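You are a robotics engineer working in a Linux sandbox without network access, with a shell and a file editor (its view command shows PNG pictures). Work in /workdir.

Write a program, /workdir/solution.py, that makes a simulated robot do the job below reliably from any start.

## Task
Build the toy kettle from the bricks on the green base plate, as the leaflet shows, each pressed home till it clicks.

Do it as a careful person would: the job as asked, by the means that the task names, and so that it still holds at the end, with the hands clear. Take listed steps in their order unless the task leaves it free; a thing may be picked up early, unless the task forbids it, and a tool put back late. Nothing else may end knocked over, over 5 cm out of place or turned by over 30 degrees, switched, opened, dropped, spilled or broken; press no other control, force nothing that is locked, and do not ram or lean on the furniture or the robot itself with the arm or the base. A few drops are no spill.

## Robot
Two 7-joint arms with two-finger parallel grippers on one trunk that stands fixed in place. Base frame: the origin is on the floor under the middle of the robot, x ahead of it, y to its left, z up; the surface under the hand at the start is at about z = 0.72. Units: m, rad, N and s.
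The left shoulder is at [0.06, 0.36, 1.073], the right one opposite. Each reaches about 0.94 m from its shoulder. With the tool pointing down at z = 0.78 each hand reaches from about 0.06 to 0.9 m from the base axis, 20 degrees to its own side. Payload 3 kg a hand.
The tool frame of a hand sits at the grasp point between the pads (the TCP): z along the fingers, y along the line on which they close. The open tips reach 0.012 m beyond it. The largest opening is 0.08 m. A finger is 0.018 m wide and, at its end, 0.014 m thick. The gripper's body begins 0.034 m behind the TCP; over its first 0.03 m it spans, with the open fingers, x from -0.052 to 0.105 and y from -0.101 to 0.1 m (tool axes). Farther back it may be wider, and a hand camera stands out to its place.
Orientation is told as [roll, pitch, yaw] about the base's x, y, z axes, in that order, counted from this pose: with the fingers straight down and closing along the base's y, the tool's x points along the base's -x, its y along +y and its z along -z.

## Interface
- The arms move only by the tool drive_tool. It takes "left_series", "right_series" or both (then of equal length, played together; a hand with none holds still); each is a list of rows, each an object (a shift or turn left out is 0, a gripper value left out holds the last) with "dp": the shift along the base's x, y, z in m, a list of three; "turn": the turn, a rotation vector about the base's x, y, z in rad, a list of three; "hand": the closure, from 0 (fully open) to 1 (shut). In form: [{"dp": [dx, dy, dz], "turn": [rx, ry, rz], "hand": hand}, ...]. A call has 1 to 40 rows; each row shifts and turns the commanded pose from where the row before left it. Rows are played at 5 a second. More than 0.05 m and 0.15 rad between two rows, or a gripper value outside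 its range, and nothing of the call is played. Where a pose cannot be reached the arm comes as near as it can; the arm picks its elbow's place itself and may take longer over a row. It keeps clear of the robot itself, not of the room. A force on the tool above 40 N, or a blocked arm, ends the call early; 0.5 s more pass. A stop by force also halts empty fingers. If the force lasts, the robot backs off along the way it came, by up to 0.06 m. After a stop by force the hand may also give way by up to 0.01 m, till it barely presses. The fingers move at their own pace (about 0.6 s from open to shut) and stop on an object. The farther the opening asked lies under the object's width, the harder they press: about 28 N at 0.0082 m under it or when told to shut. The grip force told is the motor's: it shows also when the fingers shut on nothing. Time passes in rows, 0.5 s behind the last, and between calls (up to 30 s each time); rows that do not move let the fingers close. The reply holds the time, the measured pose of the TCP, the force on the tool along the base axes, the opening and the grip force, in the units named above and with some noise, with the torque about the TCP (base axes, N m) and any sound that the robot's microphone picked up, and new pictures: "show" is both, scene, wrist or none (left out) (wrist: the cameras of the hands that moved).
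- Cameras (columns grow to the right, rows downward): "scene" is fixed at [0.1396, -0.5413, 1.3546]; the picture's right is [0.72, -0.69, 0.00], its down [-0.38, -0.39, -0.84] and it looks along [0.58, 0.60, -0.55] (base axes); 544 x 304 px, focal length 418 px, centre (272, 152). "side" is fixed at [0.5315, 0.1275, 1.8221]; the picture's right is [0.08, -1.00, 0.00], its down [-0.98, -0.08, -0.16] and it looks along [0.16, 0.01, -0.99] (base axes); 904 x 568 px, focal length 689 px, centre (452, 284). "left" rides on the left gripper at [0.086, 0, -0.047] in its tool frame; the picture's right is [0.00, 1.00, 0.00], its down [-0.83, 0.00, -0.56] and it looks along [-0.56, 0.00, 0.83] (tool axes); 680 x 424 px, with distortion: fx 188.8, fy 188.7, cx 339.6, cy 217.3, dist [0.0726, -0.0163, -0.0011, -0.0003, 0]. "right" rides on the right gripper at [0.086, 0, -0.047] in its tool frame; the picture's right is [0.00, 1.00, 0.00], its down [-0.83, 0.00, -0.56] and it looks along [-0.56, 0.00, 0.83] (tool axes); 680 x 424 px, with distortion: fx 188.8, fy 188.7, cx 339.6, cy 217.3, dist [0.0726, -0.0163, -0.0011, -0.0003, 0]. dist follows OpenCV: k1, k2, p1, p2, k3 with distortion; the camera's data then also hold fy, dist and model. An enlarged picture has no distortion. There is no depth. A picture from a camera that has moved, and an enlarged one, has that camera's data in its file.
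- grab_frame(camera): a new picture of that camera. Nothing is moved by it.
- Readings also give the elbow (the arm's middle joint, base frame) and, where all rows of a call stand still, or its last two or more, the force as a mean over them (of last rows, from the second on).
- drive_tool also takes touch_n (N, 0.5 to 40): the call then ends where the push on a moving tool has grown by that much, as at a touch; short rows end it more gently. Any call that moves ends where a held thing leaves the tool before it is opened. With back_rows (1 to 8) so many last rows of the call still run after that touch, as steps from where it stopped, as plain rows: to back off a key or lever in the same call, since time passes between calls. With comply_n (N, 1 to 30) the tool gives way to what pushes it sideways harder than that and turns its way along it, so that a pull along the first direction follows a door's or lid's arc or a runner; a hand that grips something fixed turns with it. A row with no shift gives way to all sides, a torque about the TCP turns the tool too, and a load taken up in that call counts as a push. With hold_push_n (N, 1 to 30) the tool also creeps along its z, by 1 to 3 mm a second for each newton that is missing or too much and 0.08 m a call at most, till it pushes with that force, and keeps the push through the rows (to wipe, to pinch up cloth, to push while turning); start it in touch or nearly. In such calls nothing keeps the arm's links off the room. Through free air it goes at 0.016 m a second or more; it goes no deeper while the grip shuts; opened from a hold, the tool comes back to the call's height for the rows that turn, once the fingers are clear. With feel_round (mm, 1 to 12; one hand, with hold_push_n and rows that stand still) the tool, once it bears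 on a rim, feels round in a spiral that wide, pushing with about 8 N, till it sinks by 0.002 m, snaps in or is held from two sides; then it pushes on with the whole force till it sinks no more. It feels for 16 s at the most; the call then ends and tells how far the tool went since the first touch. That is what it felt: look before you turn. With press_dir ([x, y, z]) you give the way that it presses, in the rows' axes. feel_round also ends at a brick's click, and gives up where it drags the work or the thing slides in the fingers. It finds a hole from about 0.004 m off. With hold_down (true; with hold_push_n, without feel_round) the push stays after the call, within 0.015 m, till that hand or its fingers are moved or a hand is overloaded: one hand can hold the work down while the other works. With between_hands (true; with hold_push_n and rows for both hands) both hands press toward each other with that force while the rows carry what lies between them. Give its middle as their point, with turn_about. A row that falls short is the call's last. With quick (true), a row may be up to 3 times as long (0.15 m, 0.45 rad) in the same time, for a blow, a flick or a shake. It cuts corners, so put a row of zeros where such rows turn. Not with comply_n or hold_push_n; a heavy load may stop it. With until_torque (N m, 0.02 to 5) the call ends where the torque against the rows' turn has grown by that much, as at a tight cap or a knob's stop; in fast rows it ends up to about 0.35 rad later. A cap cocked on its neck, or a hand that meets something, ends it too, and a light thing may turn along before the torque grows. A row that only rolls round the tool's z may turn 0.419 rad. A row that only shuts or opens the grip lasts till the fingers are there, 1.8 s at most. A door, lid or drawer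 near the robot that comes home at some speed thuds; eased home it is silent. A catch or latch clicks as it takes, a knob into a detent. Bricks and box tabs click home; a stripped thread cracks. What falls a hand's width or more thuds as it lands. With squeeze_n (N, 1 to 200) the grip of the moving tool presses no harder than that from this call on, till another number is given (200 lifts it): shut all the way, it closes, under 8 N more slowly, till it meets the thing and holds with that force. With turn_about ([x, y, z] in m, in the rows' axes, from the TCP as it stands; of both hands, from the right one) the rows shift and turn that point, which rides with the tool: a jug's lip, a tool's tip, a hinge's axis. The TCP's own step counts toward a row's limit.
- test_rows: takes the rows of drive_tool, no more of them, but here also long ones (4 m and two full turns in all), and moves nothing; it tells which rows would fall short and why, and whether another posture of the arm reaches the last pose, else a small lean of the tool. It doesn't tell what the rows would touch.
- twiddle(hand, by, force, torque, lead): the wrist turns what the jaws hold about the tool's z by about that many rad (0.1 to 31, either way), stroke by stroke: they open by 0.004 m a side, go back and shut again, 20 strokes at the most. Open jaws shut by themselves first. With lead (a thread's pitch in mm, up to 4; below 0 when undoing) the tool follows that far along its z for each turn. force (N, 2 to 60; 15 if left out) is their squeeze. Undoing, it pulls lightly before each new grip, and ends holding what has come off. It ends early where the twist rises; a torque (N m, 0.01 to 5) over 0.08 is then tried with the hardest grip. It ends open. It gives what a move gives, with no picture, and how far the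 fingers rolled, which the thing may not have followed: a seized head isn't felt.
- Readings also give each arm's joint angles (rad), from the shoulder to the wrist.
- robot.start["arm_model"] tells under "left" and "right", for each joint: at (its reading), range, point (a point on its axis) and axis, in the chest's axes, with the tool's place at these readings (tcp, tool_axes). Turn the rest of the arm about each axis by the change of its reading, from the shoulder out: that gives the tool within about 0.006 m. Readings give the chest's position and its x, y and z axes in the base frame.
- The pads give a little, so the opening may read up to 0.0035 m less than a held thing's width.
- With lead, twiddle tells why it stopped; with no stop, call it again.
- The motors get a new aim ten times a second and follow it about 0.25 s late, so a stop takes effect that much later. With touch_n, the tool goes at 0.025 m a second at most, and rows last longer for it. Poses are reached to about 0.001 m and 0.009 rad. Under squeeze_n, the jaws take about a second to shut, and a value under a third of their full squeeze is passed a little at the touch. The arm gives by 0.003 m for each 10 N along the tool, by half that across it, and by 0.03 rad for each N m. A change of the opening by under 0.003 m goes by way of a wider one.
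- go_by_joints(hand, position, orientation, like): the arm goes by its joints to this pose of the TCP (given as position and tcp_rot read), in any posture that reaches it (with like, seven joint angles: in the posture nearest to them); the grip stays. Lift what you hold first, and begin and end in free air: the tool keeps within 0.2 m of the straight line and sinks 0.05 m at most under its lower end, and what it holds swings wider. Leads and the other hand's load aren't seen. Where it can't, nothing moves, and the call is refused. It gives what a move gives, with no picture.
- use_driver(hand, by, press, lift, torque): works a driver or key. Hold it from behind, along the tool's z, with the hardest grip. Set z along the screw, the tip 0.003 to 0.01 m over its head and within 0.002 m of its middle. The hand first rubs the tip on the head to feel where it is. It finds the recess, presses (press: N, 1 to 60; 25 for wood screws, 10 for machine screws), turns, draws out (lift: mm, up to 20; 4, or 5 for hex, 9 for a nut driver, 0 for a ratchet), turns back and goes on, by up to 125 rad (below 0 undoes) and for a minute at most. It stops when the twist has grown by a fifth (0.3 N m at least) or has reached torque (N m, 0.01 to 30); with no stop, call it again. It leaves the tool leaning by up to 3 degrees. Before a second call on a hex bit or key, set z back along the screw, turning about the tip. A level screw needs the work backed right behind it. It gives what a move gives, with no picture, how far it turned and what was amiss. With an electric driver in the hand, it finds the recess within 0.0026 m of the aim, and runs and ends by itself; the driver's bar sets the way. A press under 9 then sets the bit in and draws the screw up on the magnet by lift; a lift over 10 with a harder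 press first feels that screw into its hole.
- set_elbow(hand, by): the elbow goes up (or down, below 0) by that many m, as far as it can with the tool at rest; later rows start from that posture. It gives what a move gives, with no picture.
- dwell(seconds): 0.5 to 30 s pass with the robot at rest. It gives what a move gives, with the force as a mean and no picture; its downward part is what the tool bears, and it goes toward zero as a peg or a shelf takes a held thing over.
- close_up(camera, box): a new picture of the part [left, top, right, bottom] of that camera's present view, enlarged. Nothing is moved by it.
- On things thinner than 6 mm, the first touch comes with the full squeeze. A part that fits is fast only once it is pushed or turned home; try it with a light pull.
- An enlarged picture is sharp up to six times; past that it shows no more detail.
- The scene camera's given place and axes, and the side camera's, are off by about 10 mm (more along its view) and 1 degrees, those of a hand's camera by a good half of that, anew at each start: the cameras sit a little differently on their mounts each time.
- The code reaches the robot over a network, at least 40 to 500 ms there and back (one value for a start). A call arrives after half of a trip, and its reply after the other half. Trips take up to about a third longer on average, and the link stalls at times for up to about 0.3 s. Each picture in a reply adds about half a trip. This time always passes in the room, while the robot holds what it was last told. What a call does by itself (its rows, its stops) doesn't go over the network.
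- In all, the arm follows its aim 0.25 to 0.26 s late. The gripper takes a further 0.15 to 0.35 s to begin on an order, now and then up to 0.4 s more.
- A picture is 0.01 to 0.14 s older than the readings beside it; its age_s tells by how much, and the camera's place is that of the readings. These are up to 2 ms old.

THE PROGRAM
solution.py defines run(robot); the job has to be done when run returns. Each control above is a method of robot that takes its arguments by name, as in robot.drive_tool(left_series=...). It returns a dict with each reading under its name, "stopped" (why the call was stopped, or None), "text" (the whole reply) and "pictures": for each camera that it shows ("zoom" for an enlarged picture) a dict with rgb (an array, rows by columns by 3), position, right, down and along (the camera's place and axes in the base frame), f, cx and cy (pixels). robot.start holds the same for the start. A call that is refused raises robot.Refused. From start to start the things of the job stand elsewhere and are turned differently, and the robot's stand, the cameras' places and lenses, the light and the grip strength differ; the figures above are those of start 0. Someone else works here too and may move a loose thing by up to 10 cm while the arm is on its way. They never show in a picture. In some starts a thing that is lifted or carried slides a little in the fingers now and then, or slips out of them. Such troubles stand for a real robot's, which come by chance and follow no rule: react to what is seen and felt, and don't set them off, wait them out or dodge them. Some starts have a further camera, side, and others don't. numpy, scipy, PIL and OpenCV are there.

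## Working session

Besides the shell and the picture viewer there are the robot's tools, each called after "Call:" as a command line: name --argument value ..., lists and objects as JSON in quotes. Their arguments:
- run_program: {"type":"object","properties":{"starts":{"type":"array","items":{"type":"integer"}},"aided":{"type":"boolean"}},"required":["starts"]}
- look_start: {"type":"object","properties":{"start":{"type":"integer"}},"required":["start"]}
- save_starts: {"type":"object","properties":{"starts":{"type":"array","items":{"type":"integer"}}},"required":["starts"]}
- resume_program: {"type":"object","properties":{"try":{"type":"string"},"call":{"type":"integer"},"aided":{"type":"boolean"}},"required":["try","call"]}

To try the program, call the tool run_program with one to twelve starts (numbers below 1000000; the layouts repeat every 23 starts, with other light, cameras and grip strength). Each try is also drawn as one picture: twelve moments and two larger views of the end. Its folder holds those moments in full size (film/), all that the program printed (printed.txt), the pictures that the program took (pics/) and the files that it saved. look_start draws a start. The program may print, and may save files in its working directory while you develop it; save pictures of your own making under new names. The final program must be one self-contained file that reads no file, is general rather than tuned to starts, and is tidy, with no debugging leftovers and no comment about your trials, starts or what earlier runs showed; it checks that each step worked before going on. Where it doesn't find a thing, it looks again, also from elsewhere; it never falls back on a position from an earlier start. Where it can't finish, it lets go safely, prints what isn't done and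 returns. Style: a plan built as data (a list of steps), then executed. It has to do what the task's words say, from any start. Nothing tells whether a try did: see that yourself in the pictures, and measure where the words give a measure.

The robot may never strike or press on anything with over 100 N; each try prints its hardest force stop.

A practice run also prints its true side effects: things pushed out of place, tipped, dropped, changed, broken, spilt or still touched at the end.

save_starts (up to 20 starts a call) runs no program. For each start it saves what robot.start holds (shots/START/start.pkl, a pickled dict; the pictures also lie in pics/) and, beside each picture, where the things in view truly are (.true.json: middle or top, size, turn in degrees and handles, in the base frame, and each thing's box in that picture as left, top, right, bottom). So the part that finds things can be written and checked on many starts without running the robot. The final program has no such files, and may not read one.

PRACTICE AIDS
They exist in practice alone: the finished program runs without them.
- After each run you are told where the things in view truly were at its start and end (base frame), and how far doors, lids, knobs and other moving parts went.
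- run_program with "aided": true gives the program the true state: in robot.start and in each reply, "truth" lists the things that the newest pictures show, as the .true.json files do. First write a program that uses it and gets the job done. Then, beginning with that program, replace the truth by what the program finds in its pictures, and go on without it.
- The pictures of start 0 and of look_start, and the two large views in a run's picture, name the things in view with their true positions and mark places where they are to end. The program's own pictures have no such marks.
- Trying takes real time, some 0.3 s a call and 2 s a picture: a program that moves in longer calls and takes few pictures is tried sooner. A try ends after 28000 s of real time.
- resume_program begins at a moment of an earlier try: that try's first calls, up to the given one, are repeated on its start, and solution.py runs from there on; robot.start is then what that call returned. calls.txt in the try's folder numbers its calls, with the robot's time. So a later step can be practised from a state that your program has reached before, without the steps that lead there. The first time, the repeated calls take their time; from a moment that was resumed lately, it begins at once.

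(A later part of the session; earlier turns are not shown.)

```bash
cd /workdir && cat src/d_finding.py
```

```text
# ---------------------------------------------------------------------------- finding

LIKELY, FAIR, SURE = 0.35, 0.47, 0.55


def patches(view, mask):
    """The connected patches of a mask that lie mostly within the picture."""
    mask = cv2.morphologyEx(mask.astype(np.uint8), cv2.MORPH_CLOSE, np.ones((int(view.focal / 200) * 2 + 1,) * 2, np.uint8))
    for contour in cv2.findContours(mask, cv2.RETR_EXTERNAL, cv2.CHAIN_APPROX_NONE)[0]:
        if len(contour) > 30 and view.contains(contour[:, 0]).mean() > 0.8:
            yield cv2.drawContours(np.zeros_like(mask), [contour], -1, 1, -1).astype(bool)


def outline_guesses(view, shape, mask, level, screened=False):
    """The poses on the table in which the shape covers most of a patch, with that share."""
    height = level + shape.height / 2
    border = cv2.convexHull(cv2.findNonZero(mask.astype(np.uint8)))
    possible = cv2.fillConvexPoly(np.zeros(mask.shape, np.uint8), border, 1) | screened
    gain = np.where(possible, mask, -1.0).astype(np.float32)
    ground = view.on_level(border[:, 0], height)
    centre = (ground.min(axis=0) + ground.max(axis=0)) / 2
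    half = np.ptp(ground, axis=0).max() / 2 + np.hypot(*shape.half) + 0.01
    if half > 0.3:
        return []
    cell = max(0.001, half / 90)
    steps = np.arange(-half, half, cell)
    grid = centre + np.stack([*np.meshgrid(steps, steps), np.zeros((len(steps),) * 2)], axis=2)
    pixels = view.project(grid)
    plan = view.sample(gain, pixels) * view.contains(pixels, 0)
    guesses = []
    for yaw in np.arange(0, 2 * np.pi / shape.symmetry - 1e-6, np.radians(4)):
        pose = frame([*centre[:2], level], rot_z(yaw))
        hull = (view.on_level(view.project(apply(pose, shape.hull)), height) - grid[0, 0])[:, :2] / cell
        start = np.floor(hull.min(axis=0))
        size = np.minimum(np.ceil(hull.max(axis=0) - start + 1).astype(int), len(steps))
        template = cv2.fillConvexPoly(np.zeros(size[::-1], np.float32),
                                      cv2.convexHull(((hull - start) * 8).astype(np.int32)), 1.0, shift=3)
        cover = cv2.GaussianBlur(cv2.matchTemplate(plan, template, cv2.TM_CCORR), (0, 0), 1.5)
        _, best, _, place = cv2.minMaxLoc(cover)
        guesses.append((best / max(np.sum(plan > 0.5), 1), Part(shape, shifted(pose, [*(place - start) * cell, 0]))))
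    return distinct(guesses, 6 if shape.sloped else 2)


def distinct(guesses, count):
    """The best of some (merit, part) pairs, no two of them turned nearly alike."""
    kept = []
    for merit, part in sorted(guesses, key=lambda guess: -guess[0]):
        n = part.shape.symmetry
        if all(abs(wrap(n * (heading(part.pose) - heading(other.pose)))) > 0.3 * n for _, other in kept):
            kept.append((merit, part))
    return kept[:count]


def fit_nearby(view, part, others):
    """Fit a part; where that fits poorly, try it half a stud to either side as well."""
    first = fit(view, [part], others)
    if first.quality > 0.65 or not part.shape.long:
        return first
    fits = [fit(view, [replace(part, pose=part.pose @ frame([x, 0, 0]))], others) for x in (-0.007, 0.007)]
    return max([first, *fits], key=lambda part: part.quality)


def find_coloured(view, shapes, level, allowed, others):
    for mask in patches(view, (view.colours[shapes[0].colour] > 0.5) & allowed):
        whole = mask.sum()
        while mask.sum() > max(0.08 * whole, 60):
            guesses = [guess for shape in shapes for guess in outline_guesses(view, shape, mask, level)]
            best = max((cover for cover, _ in guesses), default=0.0)
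            fits = [(cover, fit_nearby(view, part, others)) for cover, part in guesses if cover > max(0.7 * best, 0.1)]
            _, part = max(fits, key=lambda pair: pair[0] * pair[1].quality ** 2, default=(0, None))
            if part is None or part.quality < LIKELY:
                break
            yield part
            mask = mask & ~view.silhouette(part.hull, 2)


def find_white(view, shapes, level, allowed, others, face=UPRIGHT):
    """White hardly differs from the table, so it is sought by its edges around small dark spots."""
    shape, = shapes
    lying, height = shape.lying(face)[0], level + shape.height
    grey = np.log(view.rgb.mean(axis=2) + 10)
    scale = view.scale(view.on_level(view.size / 2, height))
    plain = cv2.erode(((view.colours["white"] > 0.6) & allowed).astype(np.uint8), np.ones((7, 7), np.uint8))
    spot = np.ones((int(0.004 * scale) * 2 + 1,) * 2, np.uint8)
    dark = np.minimum(cv2.morphologyEx(grey, cv2.MORPH_BLACKHAT, spot), 0.6)
    dark = cv2.morphologyEx(dark, cv2.MORPH_OPEN, np.ones((int(0.0007 * scale) * 2 + 1,) * 2, np.uint8))
    detail = cv2.GaussianBlur(dark * plain, (0, 0), 0.009 * scale)
    slopes = cv2.merge([cv2.Sobel(grey, cv2.CV_32F, *order) * plain / 8 for order in ((1, 0), (0, 1))])
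    shifts = np.array(list(product(np.arange(-14, 15) * 0.001, repeat=2)))
    for _ in range(5):
        pixel = np.array(cv2.minMaxLoc(detail)[3])
        centre = view.on_level(pixel, height)
        cv2.circle(detail, pixel.tolist(), int(0.03 * view.scale(centre)), 0.0, -1)
        moves = shifts * view.scale(centre)
        guesses = []
        for yaw in np.radians(np.arange(0, 90, 7.5)):
            part = Part(shape, frame([*centre[:2], level], rot_z(yaw)) @ lying)
            edges = visible_edges(view, [part], others)
            if len(edges.points) > (100 if face == UPRIGHT else 60):
                pixels, normals = edges.project(view, part.pose)
                rise = np.sum(view.sample(slopes, pixels[None] + moves[:, None]) * normals, axis=2)
                merit = np.clip(np.where(edges.types == HOLE, 2 * rise, np.abs(rise)), -0.04, 0.04).mean(axis=1)
                moved = view.on_level(pixel + moves[merit.argmax()], height)
                guesses.append((merit.max(), replace(part, pose=shifted(part.pose, moved - centre))))
        for _, part in distinct(guesses, 2 if face == UPRIGHT else 1):
            part = fit(view, [part], others, reach=0.002)
            holes = view.sample(dark, view.project(apply(part.pose, shape.tops))[None])[0]
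            if view.share(part) > 0.6 and (np.sort(holes)[1] > 0.05 if face == UPRIGHT else part.quality > LIKELY):
                yield part


def open_ground(view, screens):
    return ~np.any([view.silhouette(points) for points in screens], axis=0)


def find_parts(view, level, others=(), screens=(), expected=(), least=SURE):
    """The loose parts that stand on the table in full view. Others and screens are known things."""
    allowed = open_ground(view, [*screens, *(other.hull for other in others if other.shape is not BASE)])
    candidates = [fit(view, [part], others) for part in expected if view.shows(part, 0.8)]
    for colour in sorted({shape.colour for shape in LOOSE_SHAPES}):
        finder = find_white if colour == "white" else find_coloured
        candidates += finder(view, [shape for shape in LOOSE_SHAPES if shape.colour == colour], level, allowed, others)
    found = []
    for part in sorted(candidates, key=lambda part: (LIKELY - part.quality) * len(part.shape.points)):
        if (part.quality >= least and view.shows(part, 0.9) and view.share(part) > 0.35
                and not any(part.overlaps(other) for other in found)
                and not any(part.enters(other, 0.002) for other in others)):
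            found.append(part if part.stray else replace(part, pose=levelled(part.pose, level)))
    return found


def find_plate(view, level, axes, bricks=(), least=SURE):
    """The base plate, turned roughly like these axes, as a camera of uncertain seat sees it, or None."""
    green, coloured = view.colours["green"] > 0.5, view.colours["white"] < 0.5
    masks = {np.sum(mask & green): mask & green for source in (green, coloured) for mask in patches(view, source)}
    fits = []
    for area in sorted(area for area in masks if area > 200)[-4:]:
        guesses = [guess for lift in (-0.012, 0.0, 0.012)
                   for guess in outline_guesses(view, BASE, masks[area], level + lift, coloured & ~green)]
        for cover, part in sorted(guesses, key=lambda guess: -guess[0])[:3]:
            if cover > 0.6:
                rough = fit(view, model(part.turned_like(axes).pose, bricks), freedom=ANY_WAY, reach=0.005)
                fits.append(fit(view, model(rough.pose, bricks), freedom=ANY_WAY))
    return max((part for part in fits if part.quality >= least), key=lambda part: part.quality, default=None)


def fit_model(view, plate, bricks, others, freedom=ON_TABLE):
    """The model about where it was; if it fits poorly there, it is tried some way to all sides as well."""
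    fits = (fit(view, model(plate @ frame([x, y, 0]), bricks), others, freedom, reach=0.004)
            for x, y in product((0, -0.006, 0.006), repeat=2))
    first = next(fits)
    return first if first.quality > 0.68 else max([first, *fits], key=lambda part: part.evidence)


def stud_off(view, seen, bricks, others):
    """Whether a fitted model would fit still better a whole stud to some side."""
    fits = (fit(view, model(seen.pose @ frame([x, y, 0]), bricks), others)
            for x, y in ((PITCH, 0), (-PITCH, 0), (0, PITCH), (0, -PITCH)))
    return any(part.quality > seen.quality and part.evidence > seen.evidence for part in fits)


def unexplained(view, colour, known, screens):
    """The larger patches of a colour that no known thing accounts for."""
    scale = view.scale(view.on_level(view.size / 2, known[0].pose[2, 3]))
    mask = view.colours[colour] > 0.5
    for points in (*screens, *(part.hull for part in known if part.shape.colour == colour)):
        mask &= ~view.silhouette(points, int(0.001 * scale) + 1)
    speck = cv2.getStructuringElement(cv2.MORPH_ELLIPSE, (int(0.0015 * scale) * 2 + 1,) * 2)
    _, labels, stats, _ = cv2.connectedComponentsWithStats(cv2.morphologyEx(mask.astype(np.uint8), cv2.MORPH_OPEN, speck))
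    areas = np.r_[0, stats[1:, cv2.CC_STAT_AREA]]
    return (areas > 0.2 * areas.max())[labels]


def touching_planes(view, colour, mask, known):
    """Planes through the eye that touch a patch, each with the trust that the part really ends there."""
    border = cv2.convexHull(cv2.findNonZero(mask.astype(np.uint8)))[:, 0]
    margin = int(0.003 * view.scale(view.on_level(border.mean(axis=0), known[0].pose[2, 3]))) + 1
    trust = np.zeros(mask.shape)
    trust[margin:-margin, margin:-margin] = 1.0
    for part in known[1:]:
        beside = view.silhouette(part.hull, margin)
        trust[beside] = np.minimum(trust[beside], 0.003 if part.shape.colour == colour else 0.1)
    for angle in np.arange(16) * np.pi / 8:
        way = np.array([np.cos(angle), np.sin(angle)])
        pixel = border[np.argmax(border @ way)]
        normal = unit(np.cross(*view.rays([pixel + [-way[1], way[0]], pixel])))
        yield normal, normal @ view.eye, trust[pixel[1], pixel[0]]


def positions_between(shape, planes, level, turns):
    """For each turn: the misfit and the position with which a shape best fills the room between planes and table."""
    normals, offsets, trust = map(np.array, zip(*planes, (-UP, -level, 3.0)))
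    touching = np.r_[np.ones(len(planes)), 0.0]
    turned = (normals @ turns).astype(np.float32)
    room = offsets - reduce(np.maximum, (turned @ point for point in shape.extremes.astype(np.float32)))
    weights = np.tile(np.minimum(trust, touching) + 0.01, (len(turns), 1))
    squares = (normals[:, :, None] * normals[:, None]).reshape(-1, 9)
    for _ in range(8):
        stiffness, pull = (weights @ squares).reshape(-1, 3, 3), (weights * room) @ normals
        positions = np.linalg.solve(stiffness, pull[..., None])[..., 0]
        beyond = positions @ normals.T - room
        weights = np.where(beyond > 0, trust, touching) / np.hypot(1, beyond / 0.002) + 1e-4
    return np.sum(weights * beyond ** 2, axis=1), positions


def coloured_strays(views, shape, level, known, screens):
    """Poses, turned in any way, that agree with the outlines of a part in several views."""
    masks = [(view, unexplained(view, shape.colour, known, screens)) for view in views]
    planes = [plane for view, mask in masks if mask.any() for plane in touching_planes(view, shape.colour, mask, known)]
    if len(planes) < 32:
        return []
    upright = [rot_z(yaw) for yaw in np.radians(np.arange(0, 360, 3))]
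    turns = Rotation.random(20000, random_state=0).as_matrix()
    nudges = rot(np.random.default_rng(0).normal(0, 0.05, (20000, 3)))
    best = np.argsort(positions_between(shape, planes, level, turns)[0])[:1000]
    turns = np.concatenate([nudges @ np.repeat(turns[best], 20, axis=0), upright])
    misfits, positions = positions_between(shape, planes, level, turns)
    guesses = []
    for i in np.argsort(misfits * (1.5 - 0.5 * turns[:, 2, 2] ** 3))[:3000]:
        guess = Part(shape, frame(positions[i], turns[i]))
        if not any(guess.enters(part, 0.003) for part in known) and all(
                angle_between(guess.turned_like(other.pose[:3, :3]).pose, other.pose) > 0.2 for other in guesses):
            guesses.append(guess)
            if len(guesses) == 30:
                break
    return guesses


def white_strays(views, shape, level, known, screens):
    """Poses on any face near the table, and with the studs up at any height to which the known things reach."""
    heights = np.arange(level, max(part.hull[:, 2].max() for part in known) + 0.01, 0.0106)
    lies = [*product(heights, [UPRIGHT]), *product(heights[:2], range(1, len(shape.lies)))]
    for view, (height, face) in product(views, lies):
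        for part in find_white(view, [shape], height, open_ground(view, screens), known, face):
            yield fit(view, [part], known, ANY_WAY)


def find_stray(views, shape, level, known, screens):
    """A part that several views show lying in any way, also on other things, or None."""
    guesses = (white_strays if shape.colour == "white" else coloured_strays)(views, shape, level, known, screens)
    for reach, kept in ((0.005, 6), (0.003, 1)):
        fits = [fit(views[0], [guess], known, ANY_WAY, reach=reach, more_views=views[1:]) for guess in guesses]
        fits = [part for part in fits if not any(part.enters(other, reach - 0.001) for other in known)]
        guesses = sorted(fits, key=lambda part: -part.evidence)[:kept]
    return replace(guesses[0], stray=True) if guesses and guesses[0].quality >= FAIR else None


def calibrate(sightings):
    """From (camera name, view, plate) triples: each camera's true seat, the plate's pose, the misfit."""
    names = sorted({name for name, _, _ in sightings})
    guess = sightings[0][2].pose
    matches = []
    for name, view, plate in sightings:
        plate = plate.turned_like(guess[:3, :3])
        edges = visible_edges(view, [plate])
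        pixels, normals, offsets, weights = match_edges(view, edges, plate.pose, 2.0)
        matches.append((name, view, edges.points, pixels + normals * offsets[:, None], normals, weights))

    def unpack(x):
        seats = {name: frame(seat[:3], rot(seat[3:])) for name, seat in zip(names, x[4:].reshape(-1, 6))}
        return seats, frame(guess[:3, 3] + x[:3], rot_z(heading(guess) + x[3]))

    def misfits(x):
        seats, pose = unpack(x)
        for name, view, points, pixels, normals, weights in matches:
            local = apply(inverse(view.given @ seats[name]) @ pose, points)
            seen = view.focal * local[:, :2] / local[:, 2:] + view.middle
            yield weights * np.sum((seen - pixels) * normals, axis=1)

    solved = least_squares(lambda x: np.concatenate([*misfits(x), 30 * x[4:]]), np.zeros(4 + 6 * len(names)),
                           loss="soft_l1", f_scale=0.7, x_scale=0.01)
    return *unpack(solved.x), max(np.mean(np.abs(misfit)) for misfit in misfits(solved.x))


LEAFLET_WIDTH, LEAFLET_LENGTH, LEAFLET_DEPTH = 0.42, 0.305, 0.195
LEAFLET_RISE = np.array([0.0, np.sin(np.radians(30)), np.cos(np.radians(30))])
PRINT_MIDDLE, PRINT_WIDTH = 0.011, 0.282


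def find_leaflet(views, level, plate):
    """The pose of the leaflet's lower edge: the plane on which two views of its prints agree."""
    inks = [cv2.merge([view.colours[ink] * ~view.silhouette(plate.hull, 3) for ink in ("green", "red", "blue")])
            for view in views]

    def agreement(place, cell):
        pose = frame([place[0], plate.pose[1, 3], level], rot_z(3 * place[1] - np.pi / 2))
        across, up = np.meshgrid(np.arange(-0.34, 0.34, cell), np.arange(0.015, 0.2, cell))
        points = apply(pose, across[..., None] * [1, 0, 0] + up[..., None] * LEAFLET_RISE)
        first, second = (view.sample(ink, view.project(points)) for view, ink in zip(views, inks))
        return first * second, across, up, pose

    best = plate.pose[0, 3] + 0.25, 0.0
    for stride, count, cell, used in ((0.014, 14, 0.008, 1), (0.004, 6, 0.003, 3), (0.001, 3, 0.002, 3)):
        steps = np.arange(-count, count + 1) * stride
        best = max(product(best[0] + steps, best[1] + steps),
                   key=lambda place: agreement(place, cell)[0][..., :used].sum())
    both, across, up, pose = agreement(best, 0.002)
    lowest = across[(both[..., 0] > 0.3) & (up < 0.1)]
    if len(lowest) < 100:
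        return None
    left, right = np.percentile(lowest, [2, 98])
    return pose @ frame([(left + right) / 2 - PRINT_MIDDLE, 0, 0]) if abs(right - left - PRINT_WIDTH) < 0.03 else None


def find_table_edge(view, level):
    """How far ahead the table begins: the sharpest line that runs right across the picture."""
    ahead, across = np.arange(0.45, 0.65, 0.001), view.eye[1] + np.arange(-0.2, 0.2, 0.002)
    grid = np.stack([*np.meshgrid(ahead, across), np.full((len(across), len(ahead)), level)], axis=2)
    change = np.linalg.norm(np.diff(view.sample(view.rgb, view.project(grid)), axis=1), axis=2)
    sharpness = np.percentile(change, 30, axis=0)
    return ahead[np.flatnonzero(sharpness > 0.6 * sharpness.max())[-1]]
```

```bash
cd /workdir && cat src/e_planning.py
```

```text
# ---------------------------------------------------------------------------- the gripper and its reach

DOWN = np.diag([-1.0, 1.0, -1.0])
TIP, PAD, FINGER, WIDEST = 0.0124, 0.0092, 0.015, 0.08
UPPER_ARM, FOREARM, FOREARM_KINK, WRIST_OFFSET, FLANGE = 0.3266, 0.3928, 0.211, 0.088, 0.207
ROLL_MIDDLE, ROLL_RANGE, LEAST_BEND = np.radians(-45), np.radians(152), -0.4
ELBOW_ROOM = 0.16       # how far a wrist may go sideways beyond its shoulder before the forearm meets the room
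HAND_BOXES = np.array([((-0.020, -0.102, -0.046), (0.020, 0.102, -0.034)),
                       ((-0.031, -0.104, -0.100), (0.031, 0.104, -0.044)),
                       ((-0.054, -0.030, -0.095), (0.000, 0.030, -0.044)),
                       ((0.000, -0.018, -0.095), (0.112, 0.018, -0.038)),
                       ((-0.055, -0.055, -0.300), (0.055, 0.055, -0.095))])


def tool_pose(position, yaw, pitch=0.0, roll=0.0):
    """The camera looks along the yaw; a pitch points the fingers back, under the camera."""
    return frame(position, rot_z(yaw) @ rot([0, pitch, 0]) @ rot([roll, 0, 0]) @ DOWN)


def finger_boxes(opening):
    inner = opening / 2
    boxes = np.array([((-PAD, inner, -0.008), (PAD, inner + FINGER, TIP)),
                      ((-0.010, inner, -0.016), (0.010, inner + 0.020, -0.008)),
                      ((-0.011, inner, -0.034), (0.011, inner + 0.026, -0.016))])
    return np.vstack([boxes, np.sort(boxes * [1, -1, 1], axis=1)])


def box_gap(pose, boxes, points):
    """The least distance, up to 0.05 m, between some points and boxes given by two corners."""
    local = apply(inverse(pose), points)
    local = local[np.all((local > boxes.min(axis=(0, 1)) - 0.05) & (local < boxes.max(axis=(0, 1)) + 0.05), axis=1)]
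    outside = np.maximum(np.maximum(boxes[:, 0] - local[:, None], local[:, None] - boxes[:, 1]), 0)
    return np.sqrt(np.min(np.sum(outside ** 2, axis=2), initial=0.05 ** 2))


def gripper_gap(tool, opening, points):
    return box_gap(tool, np.vstack([finger_boxes(opening), HAND_BOXES]), points)


def lowest(pose, boxes):
    up = pose[2, :3]
    return pose[2, 3] + np.minimum(boxes[:, 0] * up, boxes[:, 1] * up).sum(axis=1).min()


def swing_and_yaw(tool):
    axis = np.cross(-UP, tool[:3, 2])
    swing = unit(axis) * np.arcsin(min(np.linalg.norm(axis), 1.0))
    return swing, heading(rot(-swing) @ tool[:3, :3] @ DOWN)


@dataclass(eq=False)
class Arm:
    side: str
    shoulder: np.ndarray

    @property
    def sign(self):
        return 1 if self.side == "left" else -1

    def outward(self, point):
        return unit((point - self.shoulder) * [1, 1, 0])

    def posture(self, tool):
        """The reach that is left over at a pose, and the wrist's roll from the middle of its range."""
        fingers = tool[:3, 2]
        flange = tool[:3, 3] - FLANGE * fingers - self.shoulder
        across = flange - flange @ fingers * fingers
        spare = UPPER_ARM + FOREARM - np.hypot(flange @ fingers, np.linalg.norm(across) - WRIST_OFFSET)
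        roll = np.arctan2(across @ tool[:3, 1], across @ tool[:3, 0]) + np.pi
        return spare, wrap(self.sign * roll - ROLL_MIDDLE)

    def elbow_lean(self, tool, elbow):
        """How far the elbow would lean away from the trunk with the wrist's roll in the middle."""
        line = unit(tool[:3, 3] - FLANGE * tool[:3, 2] - self.shoulder)
        left = unit(np.cross(UP, line))
        lean = np.arctan2(self.sign * (elbow - self.shoulder) @ left, (elbow - self.shoulder) @ np.cross(line, left))
        return lean + 0.11 * self.posture(tool)[1]

    def bend(self, tool):
        """How far the wrist bends the fingers down from the forearm's line, with the elbow up."""
        fingers = tool[:3, 2]
        flange = tool[:3, 3] - FLANGE * fingers - self.shoulder
        wrist = flange - WRIST_OFFSET * unit(flange - flange @ fingers * fingers)
        span = np.linalg.norm(wrist)
        corner = np.arccos(min((FOREARM ** 2 + span ** 2 - UPPER_ARM ** 2) / (2 * FOREARM * span), 1.0))
        forearm = np.arcsin(wrist[2] / span) - corner - FOREARM_KINK
        return forearm + np.pi / 2 - np.arctan2(fingers @ unit(wrist * [1, 1, 0]), -fingers[2])

    def sideways(self, tool):
        return self.sign * (tool[1, 3] - FLANGE * tool[1, 2] - self.shoulder[1])

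    def reaches(self, tool, spare=0.006):
        left_over, roll = self.posture(tool)
        return (left_over > spare and abs(roll) < ROLL_RANGE and self.sideways(tool) < ELBOW_ROOM
                and (tool[2, 2] < -0.99 or self.bend(tool) > LEAST_BEND))

    def between(self, start, goal, stride, turn):
        """Poses on the straight way to a goal, turning the way round that the wrist allows."""
        (swing, yaw), (goal_swing, goal_yaw) = swing_and_yaw(start), swing_and_yaw(goal)
        first, last = self.outward(start[:3, 3]), self.outward(goal[:3, 3])
        rolled = self.sign * (self.posture(goal)[1] - self.posture(start)[1]) + np.arcsin(np.cross(first, last)[2])
        spin = rolled + wrap(goal_yaw - yaw - rolled)
        shift = goal[:3, 3] - start[:3, 3]
        count = max(np.linalg.norm(shift) / stride, (abs(spin) + np.linalg.norm(goal_swing - swing)) / turn)
        shares = np.linspace(0, 1, max(int(np.ceil(count - 1e-6)), 1) + 1)[1:]
        return [frame(start[:3, 3] + s * shift, rot(swing + s * (goal_swing - swing)) @ rot_z(yaw + s * spin) @ DOWN)
                for s in shares]


# ---------------------------------------------------------------------------- planning

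SIDE_ROOM = 0.005
BUILDING_SPARE = 0.016
EASY_SPARE = 0.028
DEEPEST_GRIP = 0.034
RELEASE_PITCHES = np.radians(np.arange(-46, 77, 2))


class Setback(Exception):
    """Something went other than planned; the step may be tried again."""


@dataclass(frozen=True, eq=False)
class Grip:
    """A way to take a part: the tool's pose in the part's frame before and after the fingers close."""
    before: np.ndarray
    after: np.ndarray
    width: float
    opening: float
    cost: float = 0.0


def leaflet_points(pose, above=0.0):
    """Points on the leaflet's sheet and on the sides of its stand."""
    across, up = np.linspace(-0.5, 0.5, 43) * LEAFLET_WIDTH, np.arange(above, LEAFLET_LENGTH + 0.005, 0.01)
    sheet = [[x, 0, 0] + v * LEAFLET_RISE for x, v in product(across, up)]
    sides = [[x, y, v * LEAFLET_RISE[2]] for x, v in product(across[[0, -1]], up)
             for y in np.arange(v * LEAFLET_RISE[1], LEAFLET_DEPTH, 0.012)]
    return apply(pose, np.vstack([sheet, sides]))


@cache
def carrying_grips(shape, face=UPRIGHT, stray=False):
    """The ways to take a part that lies on some face only to lay it elsewhere, the plainest first."""
    lying, size = shape.lying(face)
    half, height = size[:2] / 2, size[2]
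    long, thin = max(half) > 2 * PITCH, height < 0.012
    pitches = (-46, -26, -20) * (face != UPRIGHT) + (-12, 0, 12, 20, 28, 36, 44)
    skews = (0,) if long or height > DEEPEST_GRIP else (0, -15, 15, -28, 28)
    rolls = (0,) if thin or height > DEEPEST_GRIP else (0, -10, 10, -18, 18)
    lifts = [lift for lift in (0, 0.002, 0.006, 0.01) if lift < height - 0.008] if stray else (0,)
    grips = []
    for quarter in range(4):
        along, width = half[quarter % 2], 2 * half[1 - quarter % 2]
        room = max(along - 0.006 - 0.006 * long, 0.0)
        slides = np.linspace(-room, room, 7 if long else 3 if room > 0.005 else 1)
        on_toe = shape.sloped and abs((shape.lies[face].T @ rot_z(quarter * np.pi / 2))[0, 1]) > 0.5
        for slide, pitch, skew, roll in product(slides, pitches, skews, rolls):
            tilts, turn = np.radians([pitch, roll]), np.radians(skew)
            extent = width * np.cos(turn) + 2 * along * abs(np.sin(turn)) + height * abs(np.sin(tilts[1]))
            opening = extent + 2 * SIDE_ROOM
            yaws = quarter * np.pi / 2 + np.array([turn, 0])
            poses = [tool_pose(rot_z(yaw) @ [slide, 0, 0], yaw, *tilts) for yaw in yaws]
            misses_toe = on_toe and (face >= ON_STUDS or poses[0][0, 1] * poses[0][2, 1] > 0.01)
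            if opening > WIDEST or (roll and skew) or misses_toe:
                continue
            tips = max(0.0015 if thin or on_toe or roll else 0.003, height - DEEPEST_GRIP + 0.004)
            rise = tips - lowest(poses[0], finger_boxes(opening))
            cost = abs(pitch) / 12 + abs(skew) / 9 + abs(roll) / 3 + 1.5 * abs(slide) / max(along, 0.01) + 2 * on_toe
            for lift in lifts[:2 if on_toe or roll else None]:
                before, after = (inverse(lying) @ shifted(pose, (rise + lift) * UP) for pose in poses)
                if box_gap(after, HAND_BOXES, shape.skin) > 0.002:
                    grips.append(Grip(before, after, width, opening, cost + 100 * lift))
    return sorted(grips, key=lambda grip: grip.cost)


def turns_left(shape, face):
    """How many quarter turns in the fingers it takes to right a part that lies on a face."""
    return np.array([0, 1 + shape.long, 1 + shape.long, 1, 1, 2, 2], float)[face]


@cache
def righting_pitch(shape, hold):
    """(cost, pitch) at which a tool with these axes in a part lets it go, so that it falls on a better face."""
    ups = np.array([tool_pose((0, 0, 0), 0, pitch)[2, :3] for pitch in RELEASE_PITCHES]) @ np.reshape(hold, (3, 3)).T
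    arms, rolled = shape.hull - shape.points[shape.types == BODY].mean(axis=0), ups
    for _ in range(150):
        pivots = arms[np.argmin(rolled @ arms.T, axis=1)]
        rolled = unit(rolled + 0.02 * unit(np.cross(rolled, np.cross(pivots, rolled))))
    faces = np.argmax(rolled @ shape.lies[:, 2].T, axis=1)
    askew, rests = (np.arccos(np.clip(np.sum(up * shape.lies[faces, 2], axis=1), -1, 1)) for up in (ups, rolled))
    steep = np.maximum(np.abs(RELEASE_PITCHES - 0.21) - 0.56, 0.0)
    costs = 15 * gaussian_filter1d(np.where(rests < 0.2, turns_left(shape, faces), 2.5), 3) + 6 * askew + 8 * steep
    return costs.min(), RELEASE_PITCHES[costs.argmin()]


def releases(part, hold, width):
    """(cost, pose over the origin) to let go a part that has the tool at hold: tilted to right it, or as it lies."""
    shape = part.shape
    options = [(15 * turns_left(shape, part.face), frame(axes=shape.lies[part.face]))]
    if part.face != UPRIGHT:
        cost, pitch = righting_pitch(shape, tuple(hold[:3, :3].round(3).flat))
        options.insert(0, (cost, tool_pose((0, 0, 0), 0, pitch) @ inverse(hold)))
    for cost, pose in options:
        posed, tool = Part(shape, pose), pose @ hold
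        bottom = posed.hull[:, 2].min()
        floor = min(bottom, lowest(tool, finger_boxes(width)), lowest(tool, HAND_BOXES) - 0.009)
        yield cost + 100 * (bottom - floor), shifted(pose, -np.r_[posed.centre[:2], floor])


@dataclass
class Table:
    """What is known of the table, and the plans that follow from it."""
    builder: Arm
    helper: Arm
    level: float = 0.72
    edge: float = None
    plate: np.ndarray = None
    leaflet: np.ndarray = None
    fixed: np.ndarray = field(default_factory=lambda: np.zeros((0, 3)))
    loose: list = field(default_factory=list)
    built: list = field(default_factory=list)
    doubted: list = field(default_factory=list)         # parts seen from afar that a close look did not bear out
    tried: Counter = field(default_factory=Counter)     # how often each grip has been used on a stray part
    extra_spare: float = 0.0

    @property
    def wanted(self):
        return [brick for brick in KETTLE if brick not in self.built]

    @property
    def missing(self):
        """The shapes of which fewer are known than are wanted."""
        return list(Counter(brick.shape for brick in self.wanted) - Counter(part.shape for part in self.loose))

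    @property
    def model(self):
        return [] if self.plate is None else model(self.plate, self.built)

    def forget_strays(self):
        self.loose = [part for part in self.loose if not part.stray]

    def obstacles(self, without=None, standing=None):
        parts = self.loose + (standing or self.model)
        return np.vstack([self.fixed, *(part.skin for part in parts if part is not without)])

    def free(self, arm, tool, opening, obstacles, gap=0.003):
        return (arm.reaches(tool) and lowest(tool, HAND_BOXES) > self.level + 0.008
                and gripper_gap(tool, opening, obstacles) > gap)

    def can_lay(self, arm, tool, width, obstacles):
        return (arm.reaches(tool, 0.015) and tool[:3, 2] @ arm.outward(tool[:3, 3]) > -0.05
                and arm.sideways(tool) < ELBOW_ROOM - 0.04 and arm.sign * tool[1, 2] > -0.55
                and self.free(arm, tool, width + 2 * SIDE_ROOM, obstacles, 0.008))

    def working_place(self):
        """Where the plate has to lie for the building hand to reach all that is still to be set."""
        def spare(plate):
            tools = (brick.on(plate).pose @ tool_pose([brick.grip, 0, brick.tips + TIP], 0) for brick in self.wanted)
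            return min((self.builder.posture(tool)[0] for tool in tools), default=1.0)

        place = self.plate
        if spare(place) < BUILDING_SPARE + self.extra_spare:
            while (spare(place) < EASY_SPARE + self.extra_spare + 0.004 * len(self.wanted) ** 0.5
                   and place[0, 3] > self.edge + 0.075):
                place = shifted(place, -0.004 * self.builder.outward(place[:3, 3]))
        return place if np.linalg.norm(place - self.plate) > 0.013 else self.plate

    def plate_way(self):
        """The plate at some places between where it lies and where it is needed."""
        shift = self.working_place()[:3, 3] - self.plate[:3, 3]
        shares = np.linspace(0, 1, int(np.linalg.norm(shift) / 0.015) + 2) if shift.any() else ()
        return [Part(BASE, shifted(self.plate, share * shift)) for share in shares]

    def building_grips(self, brick, plate):
        """The grips with which a brick can be set in its place."""
        place, shape = brick.on(plate).pose, brick.shape
        width = 2 * shape.half[1]
        slides = (0, -PITCH, PITCH) if shape.long else (0,)
        for slide, flipped in product(slides, (False, True)):
            tool = tool_pose([brick.grip + slide, 0, brick.tips + TIP], np.pi * (brick.turned != flipped))
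            if self.builder.reaches(place @ tool):
                yield Grip(tool, tool, width, width + 2 * SIDE_ROOM, flipped + 2 * bool(slide))

    def direct_pick(self, brick, parts, plate, gap=0.003):
        """The best (part, grip) by which the building hand takes one of these parts for a brick."""
        standing = model(plate, KETTLE[:KETTLE.index(brick)])
        options = []
        for part in (part for part in parts if part.shape is brick.shape and part.pose[2, 2] > 0.996):
            obstacles = self.obstacles(part, standing)
            for grip, turn in product(self.building_grips(brick, plate), range(part.shape.symmetry)):
                tool = frame(axes=rot_z(2 * np.pi * turn / part.shape.symmetry)) @ grip.before
                if self.free(self.builder, part.pose @ tool, grip.opening, obstacles, gap):
                    roll = self.builder.posture(part.pose @ tool)[1]
                    swing = angle_between(part.pose @ tool, brick.on(plate).pose @ grip.after)
                    cost = grip.cost + 0.1 * abs(roll) + part.stray * (swing - 1)
                    options.append((cost, part, replace(grip, before=tool)))
        return min(options, key=lambda option: option[0])[1:] if options else None

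    def awkward(self):
        """The (part, brick) pairs whose part has to be laid elsewhere before it can be used."""
        plate, way = self.working_place(), self.plate_way()
        unused, unserved = list(self.loose), []
        for brick in self.wanted:
            due = brick is self.wanted[0]
            clear = [part for part in unused if footprint_gap(part, way) > 0.008 and (due or not part.stray)]
            pick = self.direct_pick(brick, clear, plate, 0.003 if due else 0.0045)
            if pick:
                unused.remove(pick[0])
            else:
                unserved.append(brick)
        pairs = []
        for part in sorted(unused, key=lambda part: -part.centre[2] if part.stray else part.pose[0, 3]):
            brick = next((brick for brick in unserved if brick.shape is part.shape), None)
            if brick:
                unserved.remove(brick)
                pairs.append((part, brick))
        return pairs

    def places_for(self, part):
        """Free poses on the table for a part, the nearest and roomiest first."""
        others = [other for other in self.loose if other is not part] + [Part(BASE, self.plate), *self.plate_way()]
        points = np.vstack([self.fixed[self.fixed[:, 2] < self.level + 0.03], *(other.skin for other in others)])
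        nearest = cKDTree(points[:, :2])
        spots = np.array(list(product(self.edge + np.arange(0.024, 0.24, 0.012), np.arange(-0.3, 0.49, 0.015))))
        outline = part.shape.skin[part.shape.skin[:, 2] == 0][::2]
        places = []
        for yaw in np.arange(0, 2 * np.pi, np.radians(22.5)):
            rims = spots[:, None] + (outline @ rot_z(yaw).T)[:, :2]
            gaps = nearest.query(rims, distance_upper_bound=0.045)[0].min(axis=1)
            fits = (gaps > 0.012) & (rims[..., 0].min(axis=1) > self.edge + 0.006)
            costs = (np.linalg.norm(spots - part.pose[:2, 3], axis=1) + 0.02 * abs(wrap(yaw - heading(part.pose)))
                     + 8 * np.maximum(0.032 - gaps, 0) + np.maximum(self.edge + 0.025 - rims[..., 0].min(axis=1), 0) * 4)
            places += [(cost, spot, yaw) for cost, spot in zip(costs[fits], spots[fits])]
        for _, spot, yaw in sorted(places, key=lambda place: place[0]):
            yield frame([*spot, self.level], rot_z(yaw))

    def relay(self, part, brick):
        """(arm, grip, place) to lay a part where it serves for a brick, or at least nearer to that."""
        if part.stray:
            return self.rescue(part)
        obstacles = self.obstacles(part)
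        takes = []
        for arm in (self.builder, self.helper):
            grips = (grip for grip in carrying_grips(part.shape)
                     if self.free(arm, part.pose @ grip.before, grip.opening, obstacles))
            takes += [(arm, grip) for grip in islice(grips, 3)]
        takes.sort(key=lambda take: take[1].cost + 0.5 * (take[0] is self.helper))
        takes = [take for take in takes if take[1].cost < takes[0][1].cost + 2.6]
        plate = self.working_place()
        plain = [grip for grip in carrying_grips(part.shape) if grip.cost == 0]
        handy = any(arm is self.builder and grip.cost == 0 for arm, grip in takes)
        halfway = None
        for place in self.places_for(part) if takes else ():
            if self.builder.posture(place @ plain[0].before)[0] < 0.02:
                continue
            for arm, grip in takes:
                tool = place @ grip.after
                if self.can_lay(arm, tool, grip.width, obstacles):
                    laid = Part(part.shape, place)
                    after = replace(self, loose=[laid if other is part else other for other in self.loose])
                    if after.direct_pick(brick, [laid], plate, 0.0048):
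                        return arm, grip, place
                    if not (halfway or handy) and any(
                            self.free(self.builder, place @ way.before, way.opening, obstacles, 0.008) for way in plain):
                        halfway = arm, grip, place
                    break
        return halfway

    def rescue(self, part):
        """(arm, grip, place) to take a stray part from where it lies and stand it on the open table."""
        obstacles, up = self.obstacles(part), part.top_side
        takes = []
        for grip in carrying_grips(part.shape, part.face, True):
            tool = part.pose @ grip.before
            arms = [arm for arm in (self.builder, self.helper) if arm.reaches(tool)]
            if arms and tool[2, 2] < -0.6 and lowest(tool, finger_boxes(grip.opening)) > self.level and all(
                    self.free(arms[0], shifted(tool, step * up), grip.opening, obstacles, gap)
                    for step, gap in ((0, 0.001), (0.002, 0.002), (0.012, 0.002), (0.024, 0.002))):
                tight = 1 - ramp(gripper_gap(shifted(tool, 0.003 * up), grip.opening, obstacles), 0.002, 0.005)
                takes += [(cost + grip.cost + 2 * self.tried[grip] + 3 * tight + 0.5 * (arm is self.helper), arm, grip, pose)
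                          for (cost, pose), arm in product(releases(part, grip.after, grip.width), arms)]
        places = [place for place in self.places_for(part) if place[0, 3] > self.edge + 0.05
                  and self.builder.posture(place @ tool_pose([0, 0, TIP], 0))[0] > 0.03] if takes else []
        hopeless = set()
        for _, arm, grip, pose in sorted(takes, key=lambda take: take[0]):
            tool = pose @ grip.after
            if (arm, *tool[2, :2].round(2)) not in hopeless:
                hopeless.add((arm, *tool[2, :2].round(2)))
                for place in places:
                    if self.can_lay(arm, place @ tool, grip.width, obstacles):
                        return arm, grip, place @ pose
        return None

    def parking(self, arm, tool, held, opening):
        """The nearest place at which a held part can be laid down."""
        obstacles = self.obstacles()
        load, hold = Part(held.shape, tool @ held.pose), inverse(held.pose)
        for (_, pose), place in product(releases(load, hold, opening), self.places_for(load)):
            if self.can_lay(arm, place @ pose @ hold, opening, obstacles):
                return place @ pose
        raise Setback(f"there is no room to lay the {held.shape.name} down")

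    def sliding_touch(self, shift):
        """(tool pose, opening) with both fingertips on the model, from which it can be slid by a shift."""
        points = np.vstack([part.hull for part in self.model])
        obstacles = self.obstacles()
        options = []
        for x, y, yaw, opening in product(np.arange(-2, 3) * PITCH, np.arange(-4, 5) * PITCH / 2,
                                          (np.pi / 2, -np.pi / 2), (0.066, 0.034, 0.0)):
            tool = self.plate @ tool_pose([x, y, 0], yaw)
            local = apply(inverse(tool), points)
            tops = [points[(np.abs(local[:, 0]) < PAD - 0.002)
                           & (np.abs(side * local[:, 1] - (opening + FINGER) / 2) < FINGER / 2 - 0.002), 2]
                    for side in (1, -1)]
            heights = [top.max(initial=0.0) for top in tops]
            tool[2, 3] = heights[0] + TIP
            if (min(heights) > 0 and np.ptp(heights) < 0.001 and self.builder.reaches(shifted(tool, shift), 0.01)
                    and self.builder.reaches(tool, 0.01)
                    and self.free(self.builder, shifted(tool, 0.004 * UP), opening, obstacles)):
                sideways = abs(np.cross(tool[:3, 3] - self.plate[:3, 3], unit(shift))[2])
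                options.append((2 * sideways + np.hypot(x, y) - opening / 2, tool, opening))
        return min(options, key=lambda option: option[0])[1:] if options else None

    def route(self, arm, start, goal, opening, held=None):
        """Waypoints over everything to a goal, as low as that allows."""
        obstacles = self.obstacles()

        def clear(tool):
            load = tool @ held.pose if held else None
            return (arm.posture(tool)[0] > 0 and gripper_gap(tool, opening, obstacles) > 0.008
                    and (not held or box_gap(load, held.shape.box[None], obstacles) > 0.012))

        def underside(tool):
            low = lowest(tool, np.vstack([finger_boxes(opening), HAND_BOXES]))
            return min(low, lowest(tool @ held.pose, held.shape.box[None])) if held else low

        for height in self.level + np.arange(0.033, 0.35, 0.008):
            first, last = (shifted(tool, UP * max(height - underside(tool), 0)) for tool in (start, goal))
            turn_last, turn_first = frame(last[:3, 3], first[:3, :3]), frame(first[:3, 3], last[:3, :3])
            drawn_in = shifted(turn_first, -0.08 * arm.outward(first[:3, 3]))
            for way in ([first, last], [first, turn_last, last], [first, turn_first, last], [first, drawn_in, last]):
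                if all(arm.reaches(tool, 0) for tool in way[1:-1]) and all(
                        clear(tool) and underside(tool) > self.level + 0.03
                        for a, b in zip(way, way[1:]) for tool in [a, *arm.between(a, b, 0.012, 0.12)]):
                    return way + [goal]
        raise Setback("no free way for the hand")


def footprint_gap(part, others):
    """How far a part on the table stays from the ground that others cover."""
    return min((box_gap(other.pose, other.shape.box[None], part.skin) for other in others), default=1.0)
```

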